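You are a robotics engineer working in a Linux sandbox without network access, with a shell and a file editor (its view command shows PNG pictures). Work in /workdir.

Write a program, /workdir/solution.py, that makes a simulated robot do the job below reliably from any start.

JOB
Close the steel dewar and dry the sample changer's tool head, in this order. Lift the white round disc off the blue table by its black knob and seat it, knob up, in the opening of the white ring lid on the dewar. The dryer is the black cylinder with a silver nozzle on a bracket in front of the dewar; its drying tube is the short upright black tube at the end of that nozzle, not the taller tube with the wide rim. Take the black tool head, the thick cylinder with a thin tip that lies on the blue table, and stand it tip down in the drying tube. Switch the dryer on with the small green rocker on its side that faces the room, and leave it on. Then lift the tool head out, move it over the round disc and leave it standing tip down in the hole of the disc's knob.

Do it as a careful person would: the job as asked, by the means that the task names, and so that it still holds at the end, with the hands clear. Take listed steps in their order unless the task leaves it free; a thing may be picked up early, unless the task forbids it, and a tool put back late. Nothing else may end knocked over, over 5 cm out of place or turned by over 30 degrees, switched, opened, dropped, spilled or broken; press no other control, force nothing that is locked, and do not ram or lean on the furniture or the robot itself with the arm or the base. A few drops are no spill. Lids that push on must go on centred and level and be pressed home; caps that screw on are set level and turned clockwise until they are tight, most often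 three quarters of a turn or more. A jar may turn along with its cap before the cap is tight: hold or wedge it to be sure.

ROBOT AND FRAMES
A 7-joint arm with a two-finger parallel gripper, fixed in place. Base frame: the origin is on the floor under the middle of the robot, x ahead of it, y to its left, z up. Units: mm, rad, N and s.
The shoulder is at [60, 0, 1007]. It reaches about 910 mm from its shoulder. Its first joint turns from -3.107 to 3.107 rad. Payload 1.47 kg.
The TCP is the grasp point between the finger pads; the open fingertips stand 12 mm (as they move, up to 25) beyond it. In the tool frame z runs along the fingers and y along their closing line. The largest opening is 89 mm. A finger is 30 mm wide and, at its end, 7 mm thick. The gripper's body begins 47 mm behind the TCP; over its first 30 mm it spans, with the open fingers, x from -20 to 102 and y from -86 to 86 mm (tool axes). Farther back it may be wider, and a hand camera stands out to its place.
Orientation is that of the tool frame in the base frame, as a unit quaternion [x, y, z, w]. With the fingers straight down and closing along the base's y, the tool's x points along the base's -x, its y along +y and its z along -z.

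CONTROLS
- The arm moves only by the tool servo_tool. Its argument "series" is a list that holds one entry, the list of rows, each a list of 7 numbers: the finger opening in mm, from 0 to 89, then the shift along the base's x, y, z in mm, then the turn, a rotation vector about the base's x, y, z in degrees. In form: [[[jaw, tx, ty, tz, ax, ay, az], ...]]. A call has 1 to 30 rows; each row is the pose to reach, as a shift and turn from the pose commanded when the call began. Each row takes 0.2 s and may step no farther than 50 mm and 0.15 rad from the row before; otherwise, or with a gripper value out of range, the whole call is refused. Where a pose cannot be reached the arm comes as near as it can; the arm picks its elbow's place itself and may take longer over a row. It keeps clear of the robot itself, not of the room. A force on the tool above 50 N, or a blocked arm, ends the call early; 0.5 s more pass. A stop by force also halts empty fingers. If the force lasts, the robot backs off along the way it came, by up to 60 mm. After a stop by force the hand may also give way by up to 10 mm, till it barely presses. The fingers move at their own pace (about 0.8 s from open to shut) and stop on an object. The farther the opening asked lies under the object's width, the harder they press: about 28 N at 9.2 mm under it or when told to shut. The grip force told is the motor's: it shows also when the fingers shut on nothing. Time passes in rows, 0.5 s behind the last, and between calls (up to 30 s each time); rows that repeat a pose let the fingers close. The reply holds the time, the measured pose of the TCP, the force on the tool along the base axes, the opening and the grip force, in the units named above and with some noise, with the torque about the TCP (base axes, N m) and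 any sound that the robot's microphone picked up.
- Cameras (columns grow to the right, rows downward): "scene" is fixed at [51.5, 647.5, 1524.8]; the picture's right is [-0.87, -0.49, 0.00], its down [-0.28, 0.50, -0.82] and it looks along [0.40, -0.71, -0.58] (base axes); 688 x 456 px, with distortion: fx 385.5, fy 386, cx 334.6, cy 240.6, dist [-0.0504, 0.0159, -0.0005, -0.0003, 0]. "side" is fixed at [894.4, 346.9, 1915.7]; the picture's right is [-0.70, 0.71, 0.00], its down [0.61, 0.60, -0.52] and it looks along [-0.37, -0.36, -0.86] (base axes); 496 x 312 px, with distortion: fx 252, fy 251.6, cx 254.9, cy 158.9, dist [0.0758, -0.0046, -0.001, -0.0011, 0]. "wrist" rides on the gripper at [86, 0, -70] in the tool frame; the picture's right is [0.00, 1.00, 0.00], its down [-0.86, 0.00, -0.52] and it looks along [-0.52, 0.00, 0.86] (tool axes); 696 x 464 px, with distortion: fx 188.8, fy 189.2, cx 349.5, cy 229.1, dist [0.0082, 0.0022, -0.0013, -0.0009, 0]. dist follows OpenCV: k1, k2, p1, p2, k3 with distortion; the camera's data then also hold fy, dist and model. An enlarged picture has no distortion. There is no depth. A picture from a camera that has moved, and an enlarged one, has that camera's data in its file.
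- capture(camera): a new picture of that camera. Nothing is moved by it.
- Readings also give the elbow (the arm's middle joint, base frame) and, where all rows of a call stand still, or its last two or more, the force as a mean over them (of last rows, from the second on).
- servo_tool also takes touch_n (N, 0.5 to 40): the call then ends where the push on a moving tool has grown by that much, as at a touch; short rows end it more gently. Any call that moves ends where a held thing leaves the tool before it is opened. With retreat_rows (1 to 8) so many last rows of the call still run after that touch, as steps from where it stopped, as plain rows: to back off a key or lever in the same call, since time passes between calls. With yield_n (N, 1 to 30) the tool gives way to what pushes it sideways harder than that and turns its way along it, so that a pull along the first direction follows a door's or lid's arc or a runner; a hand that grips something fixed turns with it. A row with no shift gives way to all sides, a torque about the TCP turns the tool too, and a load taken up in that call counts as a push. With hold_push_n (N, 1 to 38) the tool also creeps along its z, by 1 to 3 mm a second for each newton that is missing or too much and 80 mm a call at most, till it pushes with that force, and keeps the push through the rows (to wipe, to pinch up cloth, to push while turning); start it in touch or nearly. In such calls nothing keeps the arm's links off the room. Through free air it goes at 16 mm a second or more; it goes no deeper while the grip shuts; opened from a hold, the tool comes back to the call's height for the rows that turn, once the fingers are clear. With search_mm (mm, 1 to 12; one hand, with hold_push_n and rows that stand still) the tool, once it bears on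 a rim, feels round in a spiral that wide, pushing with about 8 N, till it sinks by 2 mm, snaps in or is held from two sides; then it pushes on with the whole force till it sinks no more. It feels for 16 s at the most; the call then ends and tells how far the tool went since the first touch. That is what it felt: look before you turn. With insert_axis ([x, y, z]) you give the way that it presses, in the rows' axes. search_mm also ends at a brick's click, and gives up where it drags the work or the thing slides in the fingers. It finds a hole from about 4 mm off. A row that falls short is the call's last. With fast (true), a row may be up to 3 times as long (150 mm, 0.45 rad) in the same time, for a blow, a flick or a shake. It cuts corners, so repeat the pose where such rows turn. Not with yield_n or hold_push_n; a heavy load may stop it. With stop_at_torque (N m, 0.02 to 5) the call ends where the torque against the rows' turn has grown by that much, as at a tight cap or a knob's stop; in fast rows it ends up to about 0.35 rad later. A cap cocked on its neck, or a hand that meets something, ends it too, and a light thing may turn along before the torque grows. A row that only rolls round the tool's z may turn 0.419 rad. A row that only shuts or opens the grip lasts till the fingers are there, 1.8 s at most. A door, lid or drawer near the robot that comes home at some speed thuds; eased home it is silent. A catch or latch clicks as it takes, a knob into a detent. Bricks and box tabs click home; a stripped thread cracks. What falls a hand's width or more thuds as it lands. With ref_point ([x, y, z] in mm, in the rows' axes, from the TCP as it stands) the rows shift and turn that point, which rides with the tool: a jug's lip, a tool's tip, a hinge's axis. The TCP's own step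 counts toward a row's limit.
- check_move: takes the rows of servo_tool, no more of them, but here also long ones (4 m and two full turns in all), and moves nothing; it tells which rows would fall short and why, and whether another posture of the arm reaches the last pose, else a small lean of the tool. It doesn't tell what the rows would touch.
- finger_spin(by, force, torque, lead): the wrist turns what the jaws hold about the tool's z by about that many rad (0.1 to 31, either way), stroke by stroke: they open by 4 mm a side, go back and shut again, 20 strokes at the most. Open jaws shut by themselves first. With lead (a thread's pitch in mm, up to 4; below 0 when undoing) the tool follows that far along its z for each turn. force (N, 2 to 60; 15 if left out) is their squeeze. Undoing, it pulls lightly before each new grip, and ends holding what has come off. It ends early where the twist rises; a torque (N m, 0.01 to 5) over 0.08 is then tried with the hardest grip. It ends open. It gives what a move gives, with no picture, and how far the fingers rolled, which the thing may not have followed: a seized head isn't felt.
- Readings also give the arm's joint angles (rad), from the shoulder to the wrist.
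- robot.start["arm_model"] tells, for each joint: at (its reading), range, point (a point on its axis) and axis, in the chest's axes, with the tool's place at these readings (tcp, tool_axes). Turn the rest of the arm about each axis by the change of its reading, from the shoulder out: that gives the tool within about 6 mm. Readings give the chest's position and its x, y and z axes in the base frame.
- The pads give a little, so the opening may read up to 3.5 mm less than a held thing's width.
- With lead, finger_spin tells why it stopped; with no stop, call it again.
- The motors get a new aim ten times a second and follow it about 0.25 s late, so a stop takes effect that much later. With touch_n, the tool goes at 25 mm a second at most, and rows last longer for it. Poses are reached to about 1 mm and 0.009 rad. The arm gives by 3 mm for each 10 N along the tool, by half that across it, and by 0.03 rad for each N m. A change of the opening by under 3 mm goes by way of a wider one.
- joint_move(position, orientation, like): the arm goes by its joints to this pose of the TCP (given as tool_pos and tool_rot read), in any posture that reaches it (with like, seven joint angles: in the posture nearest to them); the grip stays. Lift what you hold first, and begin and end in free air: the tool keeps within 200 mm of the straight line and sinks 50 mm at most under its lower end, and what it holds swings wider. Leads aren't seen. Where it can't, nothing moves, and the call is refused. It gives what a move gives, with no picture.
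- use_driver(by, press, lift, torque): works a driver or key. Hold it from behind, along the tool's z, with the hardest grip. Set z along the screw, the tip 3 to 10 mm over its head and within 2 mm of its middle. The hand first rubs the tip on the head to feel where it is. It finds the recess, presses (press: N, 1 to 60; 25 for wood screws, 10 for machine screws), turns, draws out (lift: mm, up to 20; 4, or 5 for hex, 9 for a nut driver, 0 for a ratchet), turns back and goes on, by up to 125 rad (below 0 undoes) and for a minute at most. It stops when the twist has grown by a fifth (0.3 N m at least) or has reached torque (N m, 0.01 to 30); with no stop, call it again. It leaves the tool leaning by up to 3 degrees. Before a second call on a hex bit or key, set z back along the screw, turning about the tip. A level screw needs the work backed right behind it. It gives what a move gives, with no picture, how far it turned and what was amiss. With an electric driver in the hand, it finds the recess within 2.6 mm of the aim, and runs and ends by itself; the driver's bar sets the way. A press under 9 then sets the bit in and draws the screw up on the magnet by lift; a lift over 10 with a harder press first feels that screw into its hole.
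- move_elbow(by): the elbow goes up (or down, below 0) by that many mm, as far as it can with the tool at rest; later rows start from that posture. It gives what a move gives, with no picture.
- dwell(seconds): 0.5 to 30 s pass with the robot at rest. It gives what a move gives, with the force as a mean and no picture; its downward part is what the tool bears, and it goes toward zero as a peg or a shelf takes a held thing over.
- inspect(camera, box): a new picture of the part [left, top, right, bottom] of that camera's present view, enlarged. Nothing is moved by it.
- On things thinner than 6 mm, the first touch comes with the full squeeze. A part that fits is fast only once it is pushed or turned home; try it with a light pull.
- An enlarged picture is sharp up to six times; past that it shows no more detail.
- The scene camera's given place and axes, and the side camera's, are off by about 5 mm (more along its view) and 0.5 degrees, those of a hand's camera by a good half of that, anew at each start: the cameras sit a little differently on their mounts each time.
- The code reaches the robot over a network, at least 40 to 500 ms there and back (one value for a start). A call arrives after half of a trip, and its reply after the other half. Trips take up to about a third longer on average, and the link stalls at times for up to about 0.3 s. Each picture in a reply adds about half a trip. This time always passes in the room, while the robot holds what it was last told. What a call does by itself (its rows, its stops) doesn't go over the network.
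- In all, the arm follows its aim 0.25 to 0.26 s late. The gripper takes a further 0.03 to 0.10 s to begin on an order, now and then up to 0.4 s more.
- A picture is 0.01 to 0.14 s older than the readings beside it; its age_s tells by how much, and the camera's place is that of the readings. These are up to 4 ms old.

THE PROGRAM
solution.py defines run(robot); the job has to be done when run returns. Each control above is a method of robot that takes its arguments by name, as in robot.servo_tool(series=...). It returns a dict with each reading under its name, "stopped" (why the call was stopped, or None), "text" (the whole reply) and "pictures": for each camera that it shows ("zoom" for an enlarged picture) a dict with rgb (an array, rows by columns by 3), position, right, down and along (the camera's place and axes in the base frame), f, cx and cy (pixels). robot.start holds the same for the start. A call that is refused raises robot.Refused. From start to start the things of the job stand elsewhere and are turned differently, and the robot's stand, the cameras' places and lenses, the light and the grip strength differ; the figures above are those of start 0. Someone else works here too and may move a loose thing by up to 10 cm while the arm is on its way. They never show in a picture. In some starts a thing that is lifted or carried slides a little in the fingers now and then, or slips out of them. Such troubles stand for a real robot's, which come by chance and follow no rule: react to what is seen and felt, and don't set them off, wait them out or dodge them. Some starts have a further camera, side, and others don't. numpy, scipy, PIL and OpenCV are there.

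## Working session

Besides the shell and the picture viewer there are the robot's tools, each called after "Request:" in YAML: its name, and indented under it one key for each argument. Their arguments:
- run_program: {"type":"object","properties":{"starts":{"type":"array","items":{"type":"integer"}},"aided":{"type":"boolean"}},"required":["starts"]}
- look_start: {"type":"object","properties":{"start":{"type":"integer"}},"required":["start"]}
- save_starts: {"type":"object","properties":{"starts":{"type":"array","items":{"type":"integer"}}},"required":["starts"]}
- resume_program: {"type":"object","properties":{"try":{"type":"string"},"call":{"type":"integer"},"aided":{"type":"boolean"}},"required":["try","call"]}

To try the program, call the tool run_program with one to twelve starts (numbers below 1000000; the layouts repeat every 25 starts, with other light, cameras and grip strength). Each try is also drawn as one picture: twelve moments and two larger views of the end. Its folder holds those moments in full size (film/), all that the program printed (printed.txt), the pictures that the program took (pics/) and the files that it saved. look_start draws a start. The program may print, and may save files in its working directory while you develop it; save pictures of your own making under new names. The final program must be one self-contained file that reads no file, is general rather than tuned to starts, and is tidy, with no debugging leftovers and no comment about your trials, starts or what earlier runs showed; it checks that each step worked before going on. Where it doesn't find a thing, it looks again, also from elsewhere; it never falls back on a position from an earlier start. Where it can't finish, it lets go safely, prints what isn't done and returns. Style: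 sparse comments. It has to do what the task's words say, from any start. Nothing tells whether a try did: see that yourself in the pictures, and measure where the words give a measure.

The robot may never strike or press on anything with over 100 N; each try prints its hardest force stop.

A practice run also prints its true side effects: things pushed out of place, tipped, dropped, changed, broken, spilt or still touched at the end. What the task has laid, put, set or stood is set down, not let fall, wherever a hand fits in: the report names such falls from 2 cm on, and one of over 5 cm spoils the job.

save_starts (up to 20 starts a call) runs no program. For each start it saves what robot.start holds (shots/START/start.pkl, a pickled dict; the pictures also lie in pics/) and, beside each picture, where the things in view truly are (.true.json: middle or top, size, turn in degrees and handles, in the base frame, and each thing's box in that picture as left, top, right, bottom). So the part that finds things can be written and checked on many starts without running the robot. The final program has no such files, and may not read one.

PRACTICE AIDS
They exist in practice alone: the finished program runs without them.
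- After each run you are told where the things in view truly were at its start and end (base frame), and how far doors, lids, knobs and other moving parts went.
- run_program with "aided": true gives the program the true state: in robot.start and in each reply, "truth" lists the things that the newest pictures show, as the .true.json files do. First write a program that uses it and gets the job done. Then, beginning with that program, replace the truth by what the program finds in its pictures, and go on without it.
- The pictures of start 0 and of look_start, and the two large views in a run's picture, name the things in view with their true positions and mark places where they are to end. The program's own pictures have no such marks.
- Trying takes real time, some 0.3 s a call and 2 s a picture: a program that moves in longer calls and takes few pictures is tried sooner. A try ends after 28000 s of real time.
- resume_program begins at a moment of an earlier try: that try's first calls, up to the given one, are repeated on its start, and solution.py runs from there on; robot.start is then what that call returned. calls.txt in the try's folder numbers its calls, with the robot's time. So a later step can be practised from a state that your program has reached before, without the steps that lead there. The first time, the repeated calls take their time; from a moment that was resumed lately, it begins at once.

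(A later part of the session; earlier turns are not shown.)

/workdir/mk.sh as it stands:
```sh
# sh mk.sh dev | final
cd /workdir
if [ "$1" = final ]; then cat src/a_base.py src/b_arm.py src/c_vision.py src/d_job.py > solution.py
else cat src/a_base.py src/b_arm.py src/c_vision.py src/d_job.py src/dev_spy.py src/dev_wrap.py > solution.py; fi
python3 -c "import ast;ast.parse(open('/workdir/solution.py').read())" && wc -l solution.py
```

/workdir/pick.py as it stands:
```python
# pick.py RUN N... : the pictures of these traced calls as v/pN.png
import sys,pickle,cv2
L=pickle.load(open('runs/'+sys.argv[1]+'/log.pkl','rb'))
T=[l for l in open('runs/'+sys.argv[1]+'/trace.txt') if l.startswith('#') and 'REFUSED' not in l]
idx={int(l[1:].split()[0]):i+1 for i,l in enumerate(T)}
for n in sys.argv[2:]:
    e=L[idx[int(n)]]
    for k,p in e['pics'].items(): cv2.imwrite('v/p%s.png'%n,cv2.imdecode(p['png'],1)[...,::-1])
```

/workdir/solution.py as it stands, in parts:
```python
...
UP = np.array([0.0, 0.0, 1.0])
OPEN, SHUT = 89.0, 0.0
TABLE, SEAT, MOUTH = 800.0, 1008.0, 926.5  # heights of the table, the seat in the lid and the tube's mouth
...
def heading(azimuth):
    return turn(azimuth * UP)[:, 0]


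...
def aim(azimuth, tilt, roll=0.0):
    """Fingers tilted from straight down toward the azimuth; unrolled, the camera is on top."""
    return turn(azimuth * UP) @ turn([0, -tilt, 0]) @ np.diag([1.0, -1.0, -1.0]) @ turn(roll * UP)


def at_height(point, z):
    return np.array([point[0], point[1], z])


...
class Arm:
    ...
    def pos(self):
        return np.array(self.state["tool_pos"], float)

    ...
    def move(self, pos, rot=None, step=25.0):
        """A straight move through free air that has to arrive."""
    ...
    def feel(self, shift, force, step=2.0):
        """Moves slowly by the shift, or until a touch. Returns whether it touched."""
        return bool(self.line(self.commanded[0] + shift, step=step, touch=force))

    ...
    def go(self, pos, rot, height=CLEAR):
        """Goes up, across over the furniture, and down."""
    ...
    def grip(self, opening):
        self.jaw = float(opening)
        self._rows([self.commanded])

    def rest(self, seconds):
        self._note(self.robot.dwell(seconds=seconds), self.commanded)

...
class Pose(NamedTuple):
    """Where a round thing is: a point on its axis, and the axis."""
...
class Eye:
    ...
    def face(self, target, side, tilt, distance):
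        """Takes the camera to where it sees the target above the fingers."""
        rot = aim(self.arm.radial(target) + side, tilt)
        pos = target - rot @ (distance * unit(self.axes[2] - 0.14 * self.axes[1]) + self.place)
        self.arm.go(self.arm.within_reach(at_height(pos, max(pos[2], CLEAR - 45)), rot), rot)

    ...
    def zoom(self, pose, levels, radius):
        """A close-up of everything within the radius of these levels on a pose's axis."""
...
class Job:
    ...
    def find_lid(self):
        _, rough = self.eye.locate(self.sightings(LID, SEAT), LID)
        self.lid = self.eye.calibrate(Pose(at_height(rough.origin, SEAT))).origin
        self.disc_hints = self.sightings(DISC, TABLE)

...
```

```bash
cd /workdir && grep -h "^#5[4-7] " runs/048_start14/trace.txt runs/048_start19/trace.txt | grep servo| cut -c1-330; grep -h "^#\(5[6-9]\|6[0-9]\|7[0-4]\) " runs/048_start17/trace.txt | sed 's/F=.*q=/q=/' | cut -c1-130; python3 pick.py 048_start14 51 2>/dev/null; ls runs/048_start14/film runs/048_start19/film
```

```text
#55 servo t=89 p=[284.4, 499.2, 929.8] F=[0.1, -0.3, 0.6] o=88.8 q=[-0.46, -0.61, 1.58, 2.42, -0.68, -0.02, 3.05]  
#56 servo t=90 p=[284.5, 499.1, 930.5] F=[0.3, 0.1, 0.2] o=43.9 q=[-0.45, -0.61, 1.58, 2.42, -0.68, -0.02, 3.05]  
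#57 servo t=93 p=[283.9, 497.8, 873.7] F=[-0.3, 0.0, -0.4] o=43.9 q=[-0.59, -0.8, 1.74, 2.44, -0.55, -0.18, 3.08]  ["out of reach, approached as far as the arm can: row 8 (row 8: the arm would meet the robot's body; short by 4.0 mm and 0.0 rad)"]
#54 servo t=83 p=[383.6, 200.2, 930.1] F=[-0.1, -1.0, -0.6] o=88.7 q=[-0.08, -0.8, 0.87, 2.95, -0.64, 0.13, 3.06]  
#55 servo t=84 p=[383.5, 200.1, 930.1] F=[-0.8, 0.5, 0.8] o=44.3 q=[-0.08, -0.8, 0.86, 2.95, -0.64, 0.13, 3.05]  
#56 servo t=86 p=[383.1, 199.0, 913.3] F=[0.5, -0.1, 0.2] o=44.3 q=[-0.18, -0.81, 0.98, 2.97, -0.61, 0.05, 3.08]  ["out of reach, approached as far as the arm can: row 3 (row 3: the arm would meet the robot's body; short by 6.0 mm and 0.0 rad)"]
#57 servo t=88 p=[423.2, 196.7, 913.5] F=[0.1, -0.5, -0.7] o=44.3 q=[-0.46, -0.78, 1.17, 2.91, -0.36, -0.1, 2.84]  
#56 servo t=93 p=[540.2, 246.2, 839.5] q=[-1.31, -0.87, 1.88, 2.48, -0.22, -0.26, 2.87]  
#57 servo t=96 p=[580.6, 242.4, 840.0] q=[-1.48, -0.85, 2.0, 2.37, -0.06, -0.26, 2.66]  
#58 servo t=97 p=[581.4, 242.9, 844.5] q=[-1.47, -0.87, 1.98, 2.38, -0.04, -0.27, 2.67]  
#59 servo t=101 p=[581.2, 243.0, 969.2] q=[-1.17, -0.6, 1.63, 2.35, -0.09, 0.02, 2.46]  
#60 joint_move REFUSED it found no way there; nothing moved
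#61 servo t=109 p=[567.5, 269.6, 1036.1] q=[-0.89, -0.42, 1.33, 2.3, -0.58, 0.12, 1.82]  
#62 servo t=115 p=[559.4, 274.2, 1073.3] q=[-0.52, -0.28, 0.99, 2.26, -0.83, 0.23, 0.98]  
#63 servo t=122 p=[559.9, 266.7, 1083.2] q=[-0.23, -0.22, 0.7, 2.25, -0.87, 0.26, -0.01]  
#64 servo t=129 p=[569.5, 255.5, 1064.7] q=[-0.11, -0.16, 0.57, 2.24, -0.98, 0.3, -0.95]  
#65 servo t=136 p=[582.5, 242.4, 1027.3] q=[-0.07, -0.06, 0.52, 2.22, -1.17, 0.34, -1.81]  
#66 servo t=142 p=[596.7, 229.9, 982.0] q=[-0.05, 0.06, 0.52, 2.18, -1.41, 0.44, -2.67]  
#67 servo t=145 p=[600.8, 226.0, 968.4] q=[-0.04, 0.1, 0.51, 2.18, -1.49, 0.48, -2.88]  
#68 joint_move REFUSED it found no way there; nothing moved
#69 servo t=152 p=[600.2, 225.8, 967.1] q=[-0.02, 0.1, 0.49, 2.18, -1.49, 0.47, -1.44]  
#70 servo t=159 p=[600.1, 225.8, 967.4] q=[0.0, 0.1, 0.47, 2.18, -1.49, 0.47, -0.0]  
#71 servo t=166 p=[601.0, 226.8, 969.4] q=[0.03, 0.1, 0.45, 2.17, -1.48, 0.48, 1.43]  
#72 servo t=168 p=[601.8, 226.5, 970.6] q=[0.03, 0.1, 0.44, 2.17, -1.48, 0.48, 1.82]  
#73 joint t=172 p=[600.6, 226.0, 969.8] q=[0.36, 0.09, 0.1, 2.17, -1.44, 0.45, 0.23]  
#74 servo t=174 p=[601.1, 226.5, 920.4] q=[0.45, 0.18, 0.01, 2.17, -1.64, 0.44, 0.45] stopped in row 10: the force on the tool cha
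runs/048_start14/film:
00_0s.png
01_12s.png
02_36s.png
03_49s.png
04_60s.png
05_71s.png
06_86s.png
07_106s.png
08_122s.png
09_137s.png
10_169s.png
11_179s.png

runs/048_start19/film:
00_0s.png
01_15s.png
02_35s.png
03_46s.png
04_61s.png
05_68s.png
06_86s.png
07_97s.png
08_111s.png
09_126s.png
10_151s.png
11_159s.png
```

```bash
cd /workdir && cat > src/exp20.py <<'EOF'

def _run(robot):
    job = Job(robot); arm = job.arm; T = robot.truth
    job.find_lid(); lid = job.lid
    yaw = T['ring lid seat']['yaw'] + 180 if 'yaw' in T['ring lid seat'] else T['ring lid']['yaw'] + 180
    out = heading(yaw); rot = aim(yaw - 90, 0)
    arm.go(lid + 140 * out + 70 * UP, rot); arm.grip(SHUT)
    for r in (130, 170, 185, 200, 215, 225, 231, 237):
        arm.move(lid + r * out + 45 * UP); arm.move(lid + r * out + (38 if r < 165 else 22) * UP)
        s = arm.feel(-35 * UP, 2, step=1); arm.rest(0.6)
        print(r, s, round(arm.pos[2] - 24.4 + 0.3 * arm.state['mean force'][2] * 0, 1), arm.state['mean force'])
        arm.move(at_height(arm.pos, SEAT + 45))
    arm.move(lid + 245 * out + 45 * UP); arm.move(lid + 245 * out + 3 * UP); s = arm.feel(-25 * out, 2, step=1); print('side', s, (arm.pos - lid) @ out)
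    arm.move(lid + 245 * out + 3 * UP); arm.move(lid + 245 * out + 150 * UP); arm.grip(OPEN)
    job.eye.face(lid + 200 * out - 15 * UP, -40, 50, 260); job.eye.zoom(Pose(lid + 200 * out), [-15], 110)
EOF
sh mk.sh dev; cat src/exp20.py >> solution.py
```

```text
1009 solution.py
```

Request:
run_program:
  starts: [13]
  aided: true

```text
start 13: the program ran to its end; ended at 133 s after 65 calls; force stops 0; side effects: none; picture: runs/049_start13/film.png
truly, at the start (base frame, mm): round disc middle [605.0, 170.0, 815.0], turned -171.0 degrees; ring lid seat top [629.0, -218.0, 1008.0], turned -90.0 degrees; tool head middle [602.0, 422.0, 825.0], turned -90.0 degrees; drying tube top [385.0, -604.0, 882.0], turned -90.0 degrees; disc port top [605.0, 170.0, 786.0], turned -171.0 degrees; ring lid middle [629.0, -218.0, 1005.0], turned -90.0 degrees
truly, at the end (base frame, mm): round disc middle [605.0, 170.0, 815.0], turned -171.0 degrees; ring lid seat top [629.0, -218.0, 1008.0], turned -90.0 degrees; tool head middle [602.0, 422.0, 825.0], turned -90.0 degrees; drying tube top [385.0, -604.0, 882.0], turned -90.0 degrees; dryer switch middle [347.0, -448.0, 863.0], turned to 12.0 degrees (shut 12.0, open -12.0); disc port top [605.0, 170.0, 786.0], turned -171.0 degrees; ring lid middle [629.0, -218.0, 1005.0], turned -90.0 degrees; yellow cable tag middle [631.0, -48.0, 825.0], turned to 0.0 degrees (shut -70.0, open 70.0); right shutter lamp middle [799.0, 124.0, 885.0], turned -90.0 degrees; spot lamp lead middle [799.0, 9.0, 883.0]; small spot lamp middle [848.0, -16.0, 943.0], turned -90.0 degrees; x-ray lamp middle [814.0, 200.0, 885.0], turned -90.0 degrees; right mirror knob middle [945.0, 46.0, 1033.0], turned to 40.0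 degrees (shut -150.0, open 150.0); white sample pin middle [677.0, -267.0, 881.0], turned -90.0 degrees; left shutter lamp middle [852.0, 277.0, 885.0], turned -90.0 degrees; blue sample puck middle [665.0, -284.0, 862.0], turned -90.0 degrees
truly, parts that move: yellow cable tag turns from -70 (shut) to 70 (open) degrees: 0 at the start, 0 to 0 on the way, 0 at the end; dryer switch turns from 12 (shut) to -12 (open) degrees: 12 at the start, 12 to 12 on the way, 12 at the end; right mirror knob turns from -150 (shut) to 150 (open) degrees: 40 at the start, 40 to 40 on the way, 40 at the end
130 True 1018.4 [-0.09, 0.07, -0.04]
170 True 1010.8 [0.16, -0.06, 0.59]
185 True 1000.0 [-0.01, 0.02, 0.24]
200 True 999.9 [0.18, -0.11, -0.15]
215 True 998.2 [-0.34, 0.17, 0.16]
225 False 970.9 [-0.01, 0.01, -0.31]
231 False 970.4 [-0.18, 0.15, -0.04]
237 False 970.6 [-0.07, -0.1, -0.25]
side True 223.6851974974541
```

```bash
cd /workdir; ls; cat mk.sh; wc -l src/*.py
```

```text
armconst.py
cal.pkl
dev.py
grips.py
haz.py
haz2.py
kin.py
layouts.py
lib0.py
logs.py
main.py
main_tube.py
meas.py
mk.sh
mk_aided.sh
mk_exp.sh
montage.py
pick.py
pics
rep.py
runs
seat.py
sh.py
shots
slide.py
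solution.py
src
src_v1
src_v2
src_v3
src_v4
start0
t1.py
t10.py
t11.py
t12.py
t13.py
t14.py
t15.py
t16.py
t17.py
t18.py
t19.py
t2.py
t20.py
t21.py
t22.py
t23.py
t24.py
t25.py
t3.py
t30.py
t31.py
t32.py
t33.py
t34.py
t35.py
t36.py
t37.py
t38.py
t39.py
t4.py
t40.py
t41.py
t42.py
t43.py
t5.py
t6.py
t7.py
t8.py
t9.py
tools_list.py
tr.py
v
# sh mk.sh dev | final
cd /workdir
if [ "$1" = final ]; then cat src/a_base.py src/b_arm.py src/c_vision.py src/d_job.py > solution.py
else cat src/a_base.py src/b_arm.py src/c_vision.py src/d_job.py src/dev_spy.py src/dev_wrap.py > solution.py; fi
python3 -c "import ast;ast.parse(open('/workdir/solution.py').read())" && wc -l solution.py
   82 src/a_base.py
  135 src/aided_main.py
  197 src/b_arm.py
  290 src/c_vision.py
  373 src/d_job.py
   33 src/dev_spy.py
   34 src/dev_wrap.py
   18 src/exp10.py
   35 src/exp11.py
   27 src/exp12.py
   41 src/exp13.py
   13 src/exp14.py
   30 src/exp15.py
   32 src/exp16.py
   22 src/exp17.py
   25 src/exp18.py
   24 src/exp19.py
   26 src/exp2.py
   15 src/exp20.py
   31 src/exp3.py
   22 src/exp4.py
   15 src/exp5.py
   20 src/exp6.py
   21 src/exp7.py
   32 src/exp8.py
   32 src/exp9.py
   36 src/exp_main.py
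 1661 total
```

```bash
cd /workdir; cat src/a_base.py src/b_arm.py
```

```text
"""Close the dewar, dry the tool head and stand it in the disc. Units: mm, degrees, N."""
from copy import copy
from itertools import cycle
from typing import NamedTuple

import cv2
import numpy as np
from scipy.ndimage import gaussian_filter1d
from scipy.optimize import least_squares
from scipy.spatial.transform import Rotation

UP = np.array([0.0, 0.0, 1.0])
OPEN, SHUT = 89.0, 0.0
TABLE, SEAT, MOUTH = 800.0, 1008.0, 926.5  # heights of the table, the seat in the lid and the tube's mouth
CLEAR, CARRY = 1160.0, 1200.0  # heights at which the empty hand and the hand with the tool head cross the station
DISC_TOP, KNOB_TOP = 8.0, 31.0  # above the disc's underside
KNOB_GRIP = 68.5  # a smaller opening means that the fingers have left the knob's foot
TIP, NECK = 45.0, -67.0  # the tool head's tip and the grip under its collar, along its axis from its shoulder
SLANT = 70.0  # between the fingers and the held tool head, whose tip is on the camera's side
CAMERA_CORNER = np.array([108.0, 0.0, -85.0])  # in the tool frame


class Trouble(Exception):
    """A step did not work out."""


def unit(v):
    v = np.asarray(v, float)
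    return v / np.linalg.norm(v, axis=-1, keepdims=True)


def norm(v):
    return float(np.linalg.norm(v))


def dot(a, b):
    return (a * b).sum(-1)


def turn(vector):
    return Rotation.from_rotvec(vector, degrees=True).as_matrix()


def turn_vector(matrix):
    return Rotation.from_matrix(matrix).as_rotvec(degrees=True)


def bearing(v):
    return float(np.degrees(np.arctan2(v[1], v[0])))


def heading(azimuth):
    return turn(azimuth * UP)[:, 0]


def angle(a, b):
    return float(np.degrees(np.arccos(np.clip(unit(a) @ unit(b), -1, 1))))


def wrap(degrees):
    return (degrees + 180) % 360 - 180


def swing(a, b):
    """The shortest rotation that takes direction a to direction b."""
    axis = np.cross(a, b)
    return turn(unit(axis) * angle(a, b)) if norm(axis) > 1e-9 else np.eye(3)


def aim(azimuth, tilt, roll=0.0):
    """Fingers tilted from straight down toward the azimuth; unrolled, the camera is on top."""
    return turn(azimuth * UP) @ turn([0, -tilt, 0]) @ np.diag([1.0, -1.0, -1.0]) @ turn(roll * UP)


def at_height(point, z):
    return np.array([point[0], point[1], z])


def fingertip(opening):
    """How far the fingertips stand beyond the TCP."""
    return float(np.interp(opening, [0, 28, 57, 72, 80, 89], [24.4, 25, 21.9, 18.1, 15.7, 12.4]))


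class Kinematics:
    def __init__(self, start):
        model = start["arm_model"]
        chest, origin = np.array(start["chest axes"]).T, np.array(start["chest position"])
        self.zero = np.array(model["at"])
        self.low, self.high = np.array(model["range"]).T
        self.low[5] = -0.1  # the wrist bends one way only, so it never has to flip over
        self.points = np.array(model["point"]) @ chest.T + origin
        self.axes = unit(np.array(model["axis"]) @ chest.T)
        self.tcp = chest @ model["tcp"] + origin
        self.rot = Rotation.from_matrix(chest @ np.array(model["tool_axes"]).T).as_matrix()
        self.shoulder = self.points[0]

    def forward(self, q):
        steps = Rotation.from_rotvec(self.axes * (q - self.zero)[:, None]).as_matrix()
        rot, shift, points, axes = np.eye(3), np.zeros(3), [], []
        for point, axis, step in zip(self.points, self.axes, steps):
            points.append(rot @ point + shift)
            axes.append(rot @ axis)
            shift = shift + rot @ (point - step @ point)
            rot = rot @ step
        return rot @ self.tcp + shift, rot @ self.rot, np.array(points), np.array(axes)

    def _strain(self, q):
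        """Residuals that favour an upright elbow, a plain wrist and room to the joints' ends."""
        room = np.minimum(q - self.low, self.high - q)
        stretch = max(0.0, 1.0 - q[3])
        return np.r_[q[2], 0.35 * q[4], 3 * np.maximum(0, 0.4 - room), 3 * stretch]

    def posture(self, pos, rot, near):
        """The most comfortable joint angles for a pose, or None."""
        def residuals(q):
            p, r = self.forward(q)[:2]
            return np.r_[p - pos, 4 * turn_vector(r @ rot.T), self._strain(q)]

        azimuth = np.radians(bearing(pos - self.shoulder))
        best, least = None, np.inf
        for wrist in ((0, 0.9, 0), (0, 0.9, 2.2), (0, 0.9, -2.2), (2, 0.6, 0)):
            seed = np.clip([azimuth, 0.3, 0, 1.6, *wrist], self.low + 0.1, self.high - 0.1)
            fit = least_squares(residuals, seed, bounds=(self.low, self.high), max_nfev=40, ftol=1e-4)
            cost = norm(fit.fun[6:]) ** 2 + 0.002 * norm(fit.x - near) ** 2
            if norm(fit.fun[:6]) < 1.5 and cost < least:
                best, least = fit.x, cost
        return best


class Arm:
    def __init__(self, robot):
        self.robot = robot
        self.state = robot.start
        self.model = Kinematics(robot.start)
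        self.jaw = OPEN
        self.heard = ""
        self.commanded = self.pos, self.rot

    @property
    def pos(self):
        return np.array(self.state["tool_pos"], float)

    @property
    def rot(self):
        return Rotation.from_quat(self.state["tool_rot"]).as_matrix()

    @property
    def joints(self):
        return np.array(self.state["joint angles"], float)

    @property
    def opening(self):
        return self.state["opening"]

    @property
    def holding(self):
        return self.jaw == SHUT and 20 < self.opening < 76

    def radial(self, point):
        return bearing(point - self.model.shoulder)

    def _note(self, reply, commanded):
        self.state = reply
        followed = not reply["stopped"] and self.is_at(*commanded)
        self.commanded = commanded if followed else (self.pos, self.rot)
        self.heard += " ".join(line for line in reply["text"].splitlines() if line.startswith("heard"))
        return reply["stopped"]

    def _rows(self, poses, **options):
        """Passes through the poses, one a row. Returns why it stopped early, or None."""
        for first in range(0, len(poses), 30):
            part, (pos, rot) = poses[first:first + 30], self.commanded
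            rows = [[self.jaw, *(p - pos), *turn_vector(r @ rot.T)] for p, r in part]
            stopped = self._note(self.robot.servo_tool(series=[np.round(rows, 4).tolist()], **options), part[-1])
            if stopped:
                return stopped
        return None

    def line(self, pos, rot=None, step=25.0, touch=None):
        """Moves the TCP straight to a pose. Returns why it stopped early, or None."""
        start, first = self.commanded
        twist = np.zeros(3) if rot is None else turn_vector(rot @ first.T)
        count = int(max(norm(pos - start) / step, norm(twist) / 5)) + 1
        poses = [(start + (pos - start) * k, turn(twist * k) @ first) for k in np.arange(1, count + 1) / count]
        return self._rows(poses, **({"touch_n": touch} if touch else {}))

    def move(self, pos, rot=None, step=25.0):
        """A straight move through free air that has to arrive."""
        rot = self.commanded[1] if rot is None else rot
        stopped = self.line(pos, rot, step)
        if stopped:
            raise Trouble("a move was stopped: " + stopped)
        if not self.is_at(pos, rot):
            self.travel(pos, rot)

    def feel(self, shift, force, step=2.0):
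        """Moves slowly by the shift, or until a touch. Returns whether it touched."""
        return bool(self.line(self.commanded[0] + shift, step=step, touch=force))

    def settle(self):
        """Presses lightly and feels round until what it holds sinks into place."""
        self._rows([self.commanded] * 3, hold_push_n=8, search_mm=4)
        self.commanded = self.pos, self.rot

    def is_at(self, pos, rot):
        return norm(pos - self.pos) < 6 and norm(turn_vector(rot @ self.rot.T)) < 2.5

    def _leg(self, q, pos, rot):
        quaternion = Rotation.from_matrix(rot).as_quat()
        try:
            reply = self.robot.joint_move(position=pos.tolist(), orientation=quaternion.tolist(), like=q.tolist())
        except self.robot.Refused:
            count = int(np.abs(q - self.joints).sum() / 0.06) + 2
            poses = [self.model.forward(k)[:2] for k in np.linspace(self.joints, q, count)[1:]]
            if min(p[2] for p, _ in poses) < min(self.pos[2], pos[2]) - 50:
                raise Trouble("there is no clear way to a pose") from None
            return self._rows(poses)
        return self._note(reply, (pos, rot))

    def travel(self, pos, rot):
        """Goes by the joints, in short legs, to a comfortable posture at the pose."""
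        if self.is_at(pos, rot):
            return
        start, goal = self.joints, self.model.posture(pos, rot, self.joints)
        if goal is None:
            raise Trouble("a pose is out of reach")
        change = goal - start
        legs = int(abs(change[0] + change[2]) / 0.9) + 1
        for leg in range(1, legs + 1):
            q = start + change * leg / legs
            stopped = self._leg(q, *((pos, rot) if leg == legs else self.model.forward(q)[:2]))
            if stopped:
                raise Trouble("a move was stopped: " + stopped)
        if not self.is_at(pos, rot):
            self.line(pos, rot)
        if not self.is_at(pos, rot):
            raise Trouble("the arm fell short of a pose")

    def go(self, pos, rot, height=CLEAR):
        """Goes up, across over the furniture, and down."""
        if self.pos[2] < height - 50:
            self.move(self.within_reach(at_height(self.pos, height), self.rot))
        if pos[2] < height - 50:
            self.travel(self.within_reach(at_height(pos, height), rot), rot)
            self.move(pos, rot)
        else:
            self.travel(pos, rot)

    def reaches(self, pos, rot, bend=0.7):
        q = self.model.posture(pos, rot, self.joints)
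        return q is not None and q[3] > bend

    def within_reach(self, pos, rot):
        """The position, drawn toward the robot until the elbow stays well bent."""
        inward = -heading(self.radial(pos))
        for pull in range(0, 300, 30):
            if self.reaches(pos + pull * inward, rot, bend=1.0):
                break
        return pos + pull * inward

    def leaned(self, pos, rot):
        """The orientation, leaned outward no more than it takes to reach the position."""
        for lean in range(20):
            leaned = swing(-UP, aim(self.radial(pos), lean)[:, 2]) @ rot
            if self.reaches(pos, leaned):
                return leaned
        raise Trouble("a pose is out of reach")

    def grip(self, opening):
        self.jaw = float(opening)
        self._rows([self.commanded])

    def rest(self, seconds):
        self._note(self.robot.dwell(seconds=seconds), self.commanded)

    def weight(self):
        self.rest(0.8)
        return -self.state["mean force"][2]
```

```bash
cd /workdir; cat src/c_vision.py
```

```text
class Pose(NamedTuple):
    """Where a round thing is: a point on its axis, and the axis."""
    origin: np.ndarray
    axis: np.ndarray = UP

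    def at(self, distance):
        return self.origin + distance * self.axis


class Picture:
    def __init__(self, data):
        self.rgb = np.asarray(data["rgb"], np.float32)
        self.eye = np.array(data["position"], float)
        self.axes = Rotation.from_matrix([data["right"], data["down"], data["along"]]).as_matrix()
        self.focal = np.array([data["f"], data.get("fy", data["f"])])
        self.middle = np.array([data["cx"], data["cy"]])
        self.dist = np.array(data.get("dist", np.zeros(5)), float)

    def remount(self, error):
        """Corrects the camera's place by a shift and a turn, both in its own axes."""
        self.eye = self.eye + error[:3] @ self.axes
        self.axes = turn(error[3:]).T @ self.axes
        return self

    def project(self, points):
        local = (points - self.eye) @ self.axes.T
        xy = np.clip(local[..., :2] / np.maximum(local[..., 2:], 1e-3), -2.2, 2.2)
        k1, k2, p1, p2, _ = self.dist
        square = (xy * xy).sum(-1, keepdims=True)
        xy = xy * (1 + square * (k1 + square * k2) + 2 * xy @ [[p2], [p1]]) + square * [p2, p1]
        return self.middle + self.focal * xy

    def shades(self, points, tone):
        """A mix of the colour channels at points in the room; nan outside the picture."""
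        pixels = self.project(points).astype(np.float32)
        return cv2.remap(self.rgb @ np.float32(tone), pixels, None, cv2.INTER_LINEAR, borderValue=np.nan)


class Shape:
    """The edges by which a round thing is known, as samples along its rims and walls."""

    def __init__(self, *edges, tone=(0.33, 0.34, 0.33)):
        self.level, self.radius, self.phase, self.light, self.cap, self.is_wall = np.vstack(edges).T
        self.tone = tone

    @staticmethod
    def ring(level, radius, light, count):
        """A whole circle; light is 1 where its outside is the lighter side, else -1."""
        return [[level, radius, phase, light, 0, 0] for phase in np.arange(count) * 360 / count]

    @staticmethod
    def end(level, radius, cap, phases):
        """The outline of a dark cylinder's end that faces along (1) or against (-1) the axis."""
        return [[level, radius, side * phase, 1, cap, 0] for phase in phases for side in (1, -1)]

    @staticmethod
    def wall(first, last, radius, count):
        """Both sides of a dark cylinder."""
        return [[level, radius, side, 1, 0, 1] for level in np.linspace(first, last, count) for side in (1, -1)]

    def outline(self, pose, eye):
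        """Edge points and, square to the line of sight, their directions toward the lighter side."""
        origin, axis = pose.origin[..., None, :], pose.axis[..., None, :]
        height = dot(eye - origin, axis)
        toward = eye - origin - height[..., None] * axis + 1e-6
        grazing = np.arccos(np.minimum(self.radius / np.linalg.norm(toward, axis=-1), 1))
        phase = np.radians(np.where(self.cap * (height - self.level) > 0, 180 - self.phase, self.phase))
        phase = np.where(self.is_wall, self.phase * grazing, phase)[..., None]
        radial = np.cos(phase) * unit(toward) + np.sin(phase) * np.cross(axis, unit(toward))
        points = origin + self.level[:, None] * axis + self.radius[:, None] * radial
        across = unit(np.cross(np.where(self.is_wall[:, None], axis, np.cross(axis, radial)), points - eye))
        return points, across * (self.light * np.sign(dot(across, radial + self.cap[:, None] * axis)))[..., None]

    def match(self, picture, poses, reach):
        """For many poses, how well the shades this far to either side of the edges agree: -1 to 1."""
        origins, axes = np.broadcast_arrays(*poses)
        scores = []
        for k in range(0, len(origins), 4000):
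            points, across = self.outline(Pose(origins[k:k + 4000], axes[k:k + 4000]), picture.eye)
            light, dark = (picture.shades(points + side * reach * across, self.tone) for side in (1, -1))
            scores.append(np.nan_to_num(np.tanh(8 * (light - dark) / (abs(light + dark) + 20))).mean(-1))
        return np.concatenate(scores)

    def search(self, picture, poses, reach, count=4):
        """The best few poses, well apart from each other."""
        origins, axes = np.broadcast_arrays(*poses)
        scores, found = self.match(picture, poses, reach), []
        for _ in range(count):
            k = scores.argmax()
            if scores[k] > 0.2:
                found.append(Pose(origins[k], axes[k]))
            scores[(np.linalg.norm(origins - origins[k], axis=1) < 3 * reach) & (axes @ axes[k] > 0.998)] = 0
        return found

    def edges(self, picture, pose, reach):
        """Model points, the planes of sight of the edges seen near them, and each point's gap to its plane."""
        points, across = self.outline(pose, picture.eye)
        pixel = norm(points.mean(0) - picture.eye) / picture.focal[0]
        steps = np.arange(-reach - 2 * pixel, reach + 2 * pixel, pixel / 4)
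        shades = picture.shades(points[:, None] + steps[:, None] * across[:, None], self.tone)
        seen = np.isfinite(shades).all(1)
        points, across, shades = points[seen], across[seen], shades[seen]
        slope = gaussian_filter1d(shades, 4, order=1)
        peak = (slope > np.roll(slope, 1, 1)) & (slope >= np.roll(slope, -1, 1)) & (abs(steps) < reach + pixel)
        strength = peak * 14 * slope / (abs(shades) + 25)
        best = (np.sqrt(np.maximum(strength, 0)) / (1 + (steps / (reach + pixel)) ** 2)).argmax(1)
        clear = strength[np.arange(len(best)), best] > 0.06
        return points[clear], across[clear], -steps[best[clear]], max(pixel, 0.4), seen.sum()

    def fit(self, pictures, pose, slack, reach=6.0, mount_slack=(1e-6, 1e-6)):
        """Refines a pose. slack is how far it may be off: sideways, in height, in tilt and in heading.
        Returns the pose, the share of the edges that agree with it, and the camera's mounting error."""
        stiffness = 1 / np.repeat([*slack, *mount_slack], [2, 1, 2, 1, 3, 3]) ** 2
        total = np.zeros(12)
        for window in np.r_[reach, np.geomspace(reach, 1.0, 5), 1.0]:
            views = [copy(picture).remount(total[6:]) for picture in pictures]
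            rows, gaps, pixels, seen = [], [], [], 0
            for view in views:
                points, across, gap, pixel, count = self.edges(view, pose, window)
                spin = np.radians(np.cross(points - pose.origin, across))
                pan = np.radians(np.cross(across, points - view.eye))
                rows.append(np.hstack([across, spin, -across @ view.axes.T, pan @ view.axes.T]))
                gaps.append(gap)
                pixels.append(np.full(len(gap), pixel))
                seen += max(count, 0.7 * len(self.level))
            rows, gaps, pixels = np.vstack(rows), np.concatenate(gaps), np.concatenate(pixels)
            step = np.zeros(12)
            for scale in np.geomspace(window / 2, window / 8, 6):
                weights = 1 / (1 + ((gaps + rows @ step) / (scale + pixels / 3)) ** 2) ** 2 / pixels ** 2
                step = -np.linalg.solve(rows.T * weights @ rows + np.diag(stiffness),
                                        rows.T * weights @ gaps + stiffness * total)
            total += step
            pose = Pose(pose.origin + step[:3], turn(step[3:6]) @ pose.axis)
        return pose, (abs(gaps + rows @ step) < 0.8 * pixels + 0.2).sum() / seen, total[6:]

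    def best(self, picture, poses, reach, slack):
        """The best fitting pose near any of these and its quality, or (None, 0)."""
        fits = [self.fit([picture], pose, slack, reach + 1)[:2] for pose in self.search(picture, poses, reach)]
        return max(fits, key=lambda fit: fit[1], default=(None, 0.0))


def grid(centre, half, step):
    """Points of a level circular patch."""
    ticks = np.arange(-half, half + step / 2, step)
    offsets = np.stack(np.meshgrid(ticks, ticks, [0.0]), -1).reshape(-1, 3)
    return centre + offsets[np.linalg.norm(offsets, axis=1) <= half + step / 2]


def combine(origins, axes):
    return Pose(np.repeat(origins, len(axes), 0), np.tile(axes, (len(origins), 1)))


def around(pose, half, step, spread=0):
    """Poses shifted up to half sideways and turned up to spread about the vertical."""
    axes = [turn(k * UP) @ pose.axis for k in np.arange(-spread, spread + 0.1, 0.75 * step)]
    return combine(grid(pose.origin, half, step), axes)


class Thing(NamedTuple):
    name: str
    sketch: Shape  # a few edges, for searching wide pictures
    shape: Shape
    step: float  # of that search
    span: tuple  # levels along the axis, and the radius round them, that a close-up has to show
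    slack: tuple
    quality: float


# Origins: the seat in the lid, the underside of the disc, the tube's mouth, the shoulder behind the tool's tip.
ring, end, wall = Shape.ring, Shape.end, Shape.wall
HEAD_EDGES = end(-139.5, 28, -1, (10, 30, 50)) + wall(-136, -109, 28, 8)
BODY_EDGES = end(-106, 28, 1, (50, 56, 62, 68)) + end(-95.6, 19.6, 1, (56, 63, 70)) + wall(-78, -5, 14.55, 14)
TIP_EDGES = end(-0.2, 14.55, 1, (34, 41, 48, 55)) + wall(18, 43, 5.7, 6) + end(45, 5.7, 1, (5, 20, 35, 50))
NOT_BLACK, BLUE = (-0.5, 0, 1.5), (-1, 0, 1.15)

LID = Thing("ring lid", Shape(ring(-2.3, 84.6, 1, 16), ring(9.8, 157.2, -1, 20)),
            Shape(ring(-2.3, 84.6, 1, 60), ring(9.8, 157.2, -1, 60)), 10, ([5], 170), (20, 10, 0.01, 0.01), 0.6)
DISC = Thing("disc", Shape(ring(11.9, 35.8, 1, 12), ring(6.6, 95, -1, 20)),
             Shape(ring(11.9, 35.8, 1, 32), ring(31, 21.4, -1, 24), ring(31, 10.5, 1, 16), ring(6.6, 95, -1, 48)),
             10, ([10], 110), (20, 5, 3, 0.01), 0.5)
UPTURNED_DISC = Thing("upturned disc", Shape(ring(30, 95, -1, 24)),
                      Shape(ring(30, 95, -1, 48), ring(30, 10.5, 1, 24)), 10, ([30], 110), (20, 3, 3, 0.01), 0.7)
TUBE = Thing("drying tube", Shape(ring(0, 14.5, 1, 12), ring(0, 19.8, 1, 12)),
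             Shape(ring(0, 14.5, 1, 36), ring(0, 19.8, 1, 24)), 3, ([0], 60), (5, 0.5, 0.01, 0.01), 0.65)
TOOL = Thing("tool head",
             Shape(wall(-130, -112, 28, 2), end(-106, 28, 1, [50]), wall(-82, -8, 14.55, 6), end(0, 14.55, 1, [45]),
                   wall(22, 36, 5.7, 2), end(45, 5.7, 1, [10]), tone=BLUE),
             Shape(HEAD_EDGES, BODY_EDGES, TIP_EDGES, tone=NOT_BLACK), 8, ([-130, 40], 45), (10, 1, 0.3, 10), 0.6)
STANDING_TOOL = Shape(HEAD_EDGES, BODY_EDGES, tone=NOT_BLACK)
HELD_TOOL = Shape(wall(-45, -5, 14.55, 12), wall(4, 12, 5.4, 3), TIP_EDGES, tone=NOT_BLACK)


def green_patch(picture):
    """The line of sight to the largest green patch and its height as an angle, or None."""
    red, green, blue = cv2.split(cv2.GaussianBlur(picture.rgb, (0, 0), 1))
    mask = (green > 1.45 * red + 8) & (green > 1.15 * blue + 2)
    boxes = cv2.connectedComponentsWithStats(mask.astype(np.uint8))[2][1:]
    if not len(boxes) or boxes[:, 4].max() < 40:
        return None
    box = boxes[boxes[:, 4].argmax()]
    middle = box[:2] + (box[2:4] - 1) / 2
    return unit(np.r_[(middle - picture.middle) / picture.focal, 1] @ picture.axes), box[3] / picture.focal[1]


class Eye:
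    """The wrist camera."""

    def __init__(self, robot, arm):
        self.robot, self.arm = robot, arm
        self.lens = Picture(robot.start["pictures"]["wrist"])
        self.place, self.axes = (self.lens.eye - arm.pos) @ arm.rot, self.lens.axes @ arm.rot
        self.error = np.zeros(6)

    def face(self, target, side, tilt, distance):
        """Takes the camera to where it sees the target above the fingers."""
        rot = aim(self.arm.radial(target) + side, tilt)
        pos = target - rot @ (distance * unit(self.axes[2] - 0.14 * self.axes[1]) + self.place)
        self.arm.go(self.arm.within_reach(at_height(pos, max(pos[2], CLEAR - 45)), rot), rot)

    def wide(self):
        return Picture(self.robot.capture(camera="wrist")["pictures"]["wrist"]).remount(self.error)

    def zoom(self, pose, levels, radius):
        """A close-up of everything within the radius of these levels on a pose's axis."""
        lens = self.lens
        lens.eye, lens.axes = self.arm.pos + self.arm.rot @ self.place, self.axes @ self.arm.rot.T
        offsets = radius * np.vstack([lens.axes[:2], -lens.axes[:2]])
        pixels = lens.project(np.vstack([pose.at(level) + offsets for level in levels]))
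        corner = np.array(lens.rgb.shape[1::-1]) - 1
        box = np.r_[np.clip(pixels.min(0), 0, corner - 40), np.clip(pixels.max(0), 40, corner)]
        reply = self.robot.inspect(camera="wrist", box=box.astype(int).tolist())
        return Picture(reply["pictures"]["zoom"]).remount(self.error)

    def measure(self, thing, rough, half=18):
        """The thing's pose from a close-up, or None if it is not near the rough pose."""
        step = 0.3 * thing.step
        poses = around(rough, half, step, 12 * (thing is TOOL))
        pose, quality = thing.shape.best(self.zoom(rough, *thing.span), poses, step, thing.slack)
        return pose if quality > thing.quality else None

    def locate(self, hints, *things):
        """Searches round the hinted poses, then all round the robot, each time from another side.
        Returns the first of the things that it finds, and its pose."""
        sweep = [hints[-1]._replace(origin=at_height(self.arm.model.shoulder + 560 * heading(k), hints[-1].origin[2]))
                 for k in (45, 0, 90, -45, -90)]
        for hint, (side, tilt) in zip(hints + hints[-1:] + sweep, cycle([(0, 35), (-25, 42), (25, 28)])):
            self.face(hint.origin, side, tilt, 320)
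            picture = self.wide()
            for thing in things:
                poses = around(hint, 240, thing.step, 180 * (thing is TOOL))
                for rough in thing.sketch.search(picture, poses, 0.85 * thing.step):
                    pose = self.measure(thing, rough)
                    if pose:
                        return thing, pose
        raise Trouble(f"the {things[0].name} is not to be found")

    def calibrate(self, lid):
        """Views the lid from four sides, which gives its place and the camera's true mounting."""
        self.error, pictures = np.zeros(6), []
        for side, tilt in ((0, 35), (-70, 35), (0, 8), (70, 35)):
            self.face(lid.origin, side, tilt, 270)
            pictures.append(self.zoom(lid, *LID.span))
        lid, quality, error = LID.shape.fit(pictures, lid, (20, 0.1, 0.01, 0.01), 8, (5, 0.5))
        if quality < LID.quality:
            raise Trouble("the views of the ring lid do not agree")
        self.error = error
        return Pose(at_height(lid.origin, SEAT))

    def held_tool(self):
        """The pose of the tool head in the hand, sought at every depth from the crook to the fingertips."""
        self.arm.rest(0.6)
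        pos, rot, fits = self.arm.pos, self.arm.rot, []
        picture = self.zoom(Pose(pos, rot @ turn([0, SLANT + 8, 0])[:, 2]), [0, 110], 35)
        for deepest in (-40, -22, -4, 14):
            slant, level, side, depth = np.mgrid[40:104:3, -24:10:4, -4:5:4, deepest:deepest + 18:3].reshape(4, -1)
            axes = np.c_[np.sin(np.radians(slant)), 0 * slant, np.cos(np.radians(slant))] @ rot.T
            poses = Pose(pos + np.c_[0 * side, side, depth] @ rot.T - (NECK + level)[:, None] * axes, axes)
            fits.append(HELD_TOOL.best(picture, poses, 2.5, (20, 20, 10, 10)))
        pose, quality = max(fits, key=lambda fit: fit[1])
        if quality < 0.7:
            raise Trouble("the tool head is not seen in the fingers")
        return pose

    def standing_tool(self, hole):
        """The pose of the tool head if it stands in the hole, else None."""
        poses = combine(grid(hole, 8, 4), unit(grid(-140 * UP, 28, 3.5)))
        pose, quality = STANDING_TOOL.best(self.zoom(Pose(hole), [0, 130], 45), poses, 2.5, (4, 2, 10, 10))
        return pose if quality > 0.6 and norm(pose.origin - hole) < 14 else None
```

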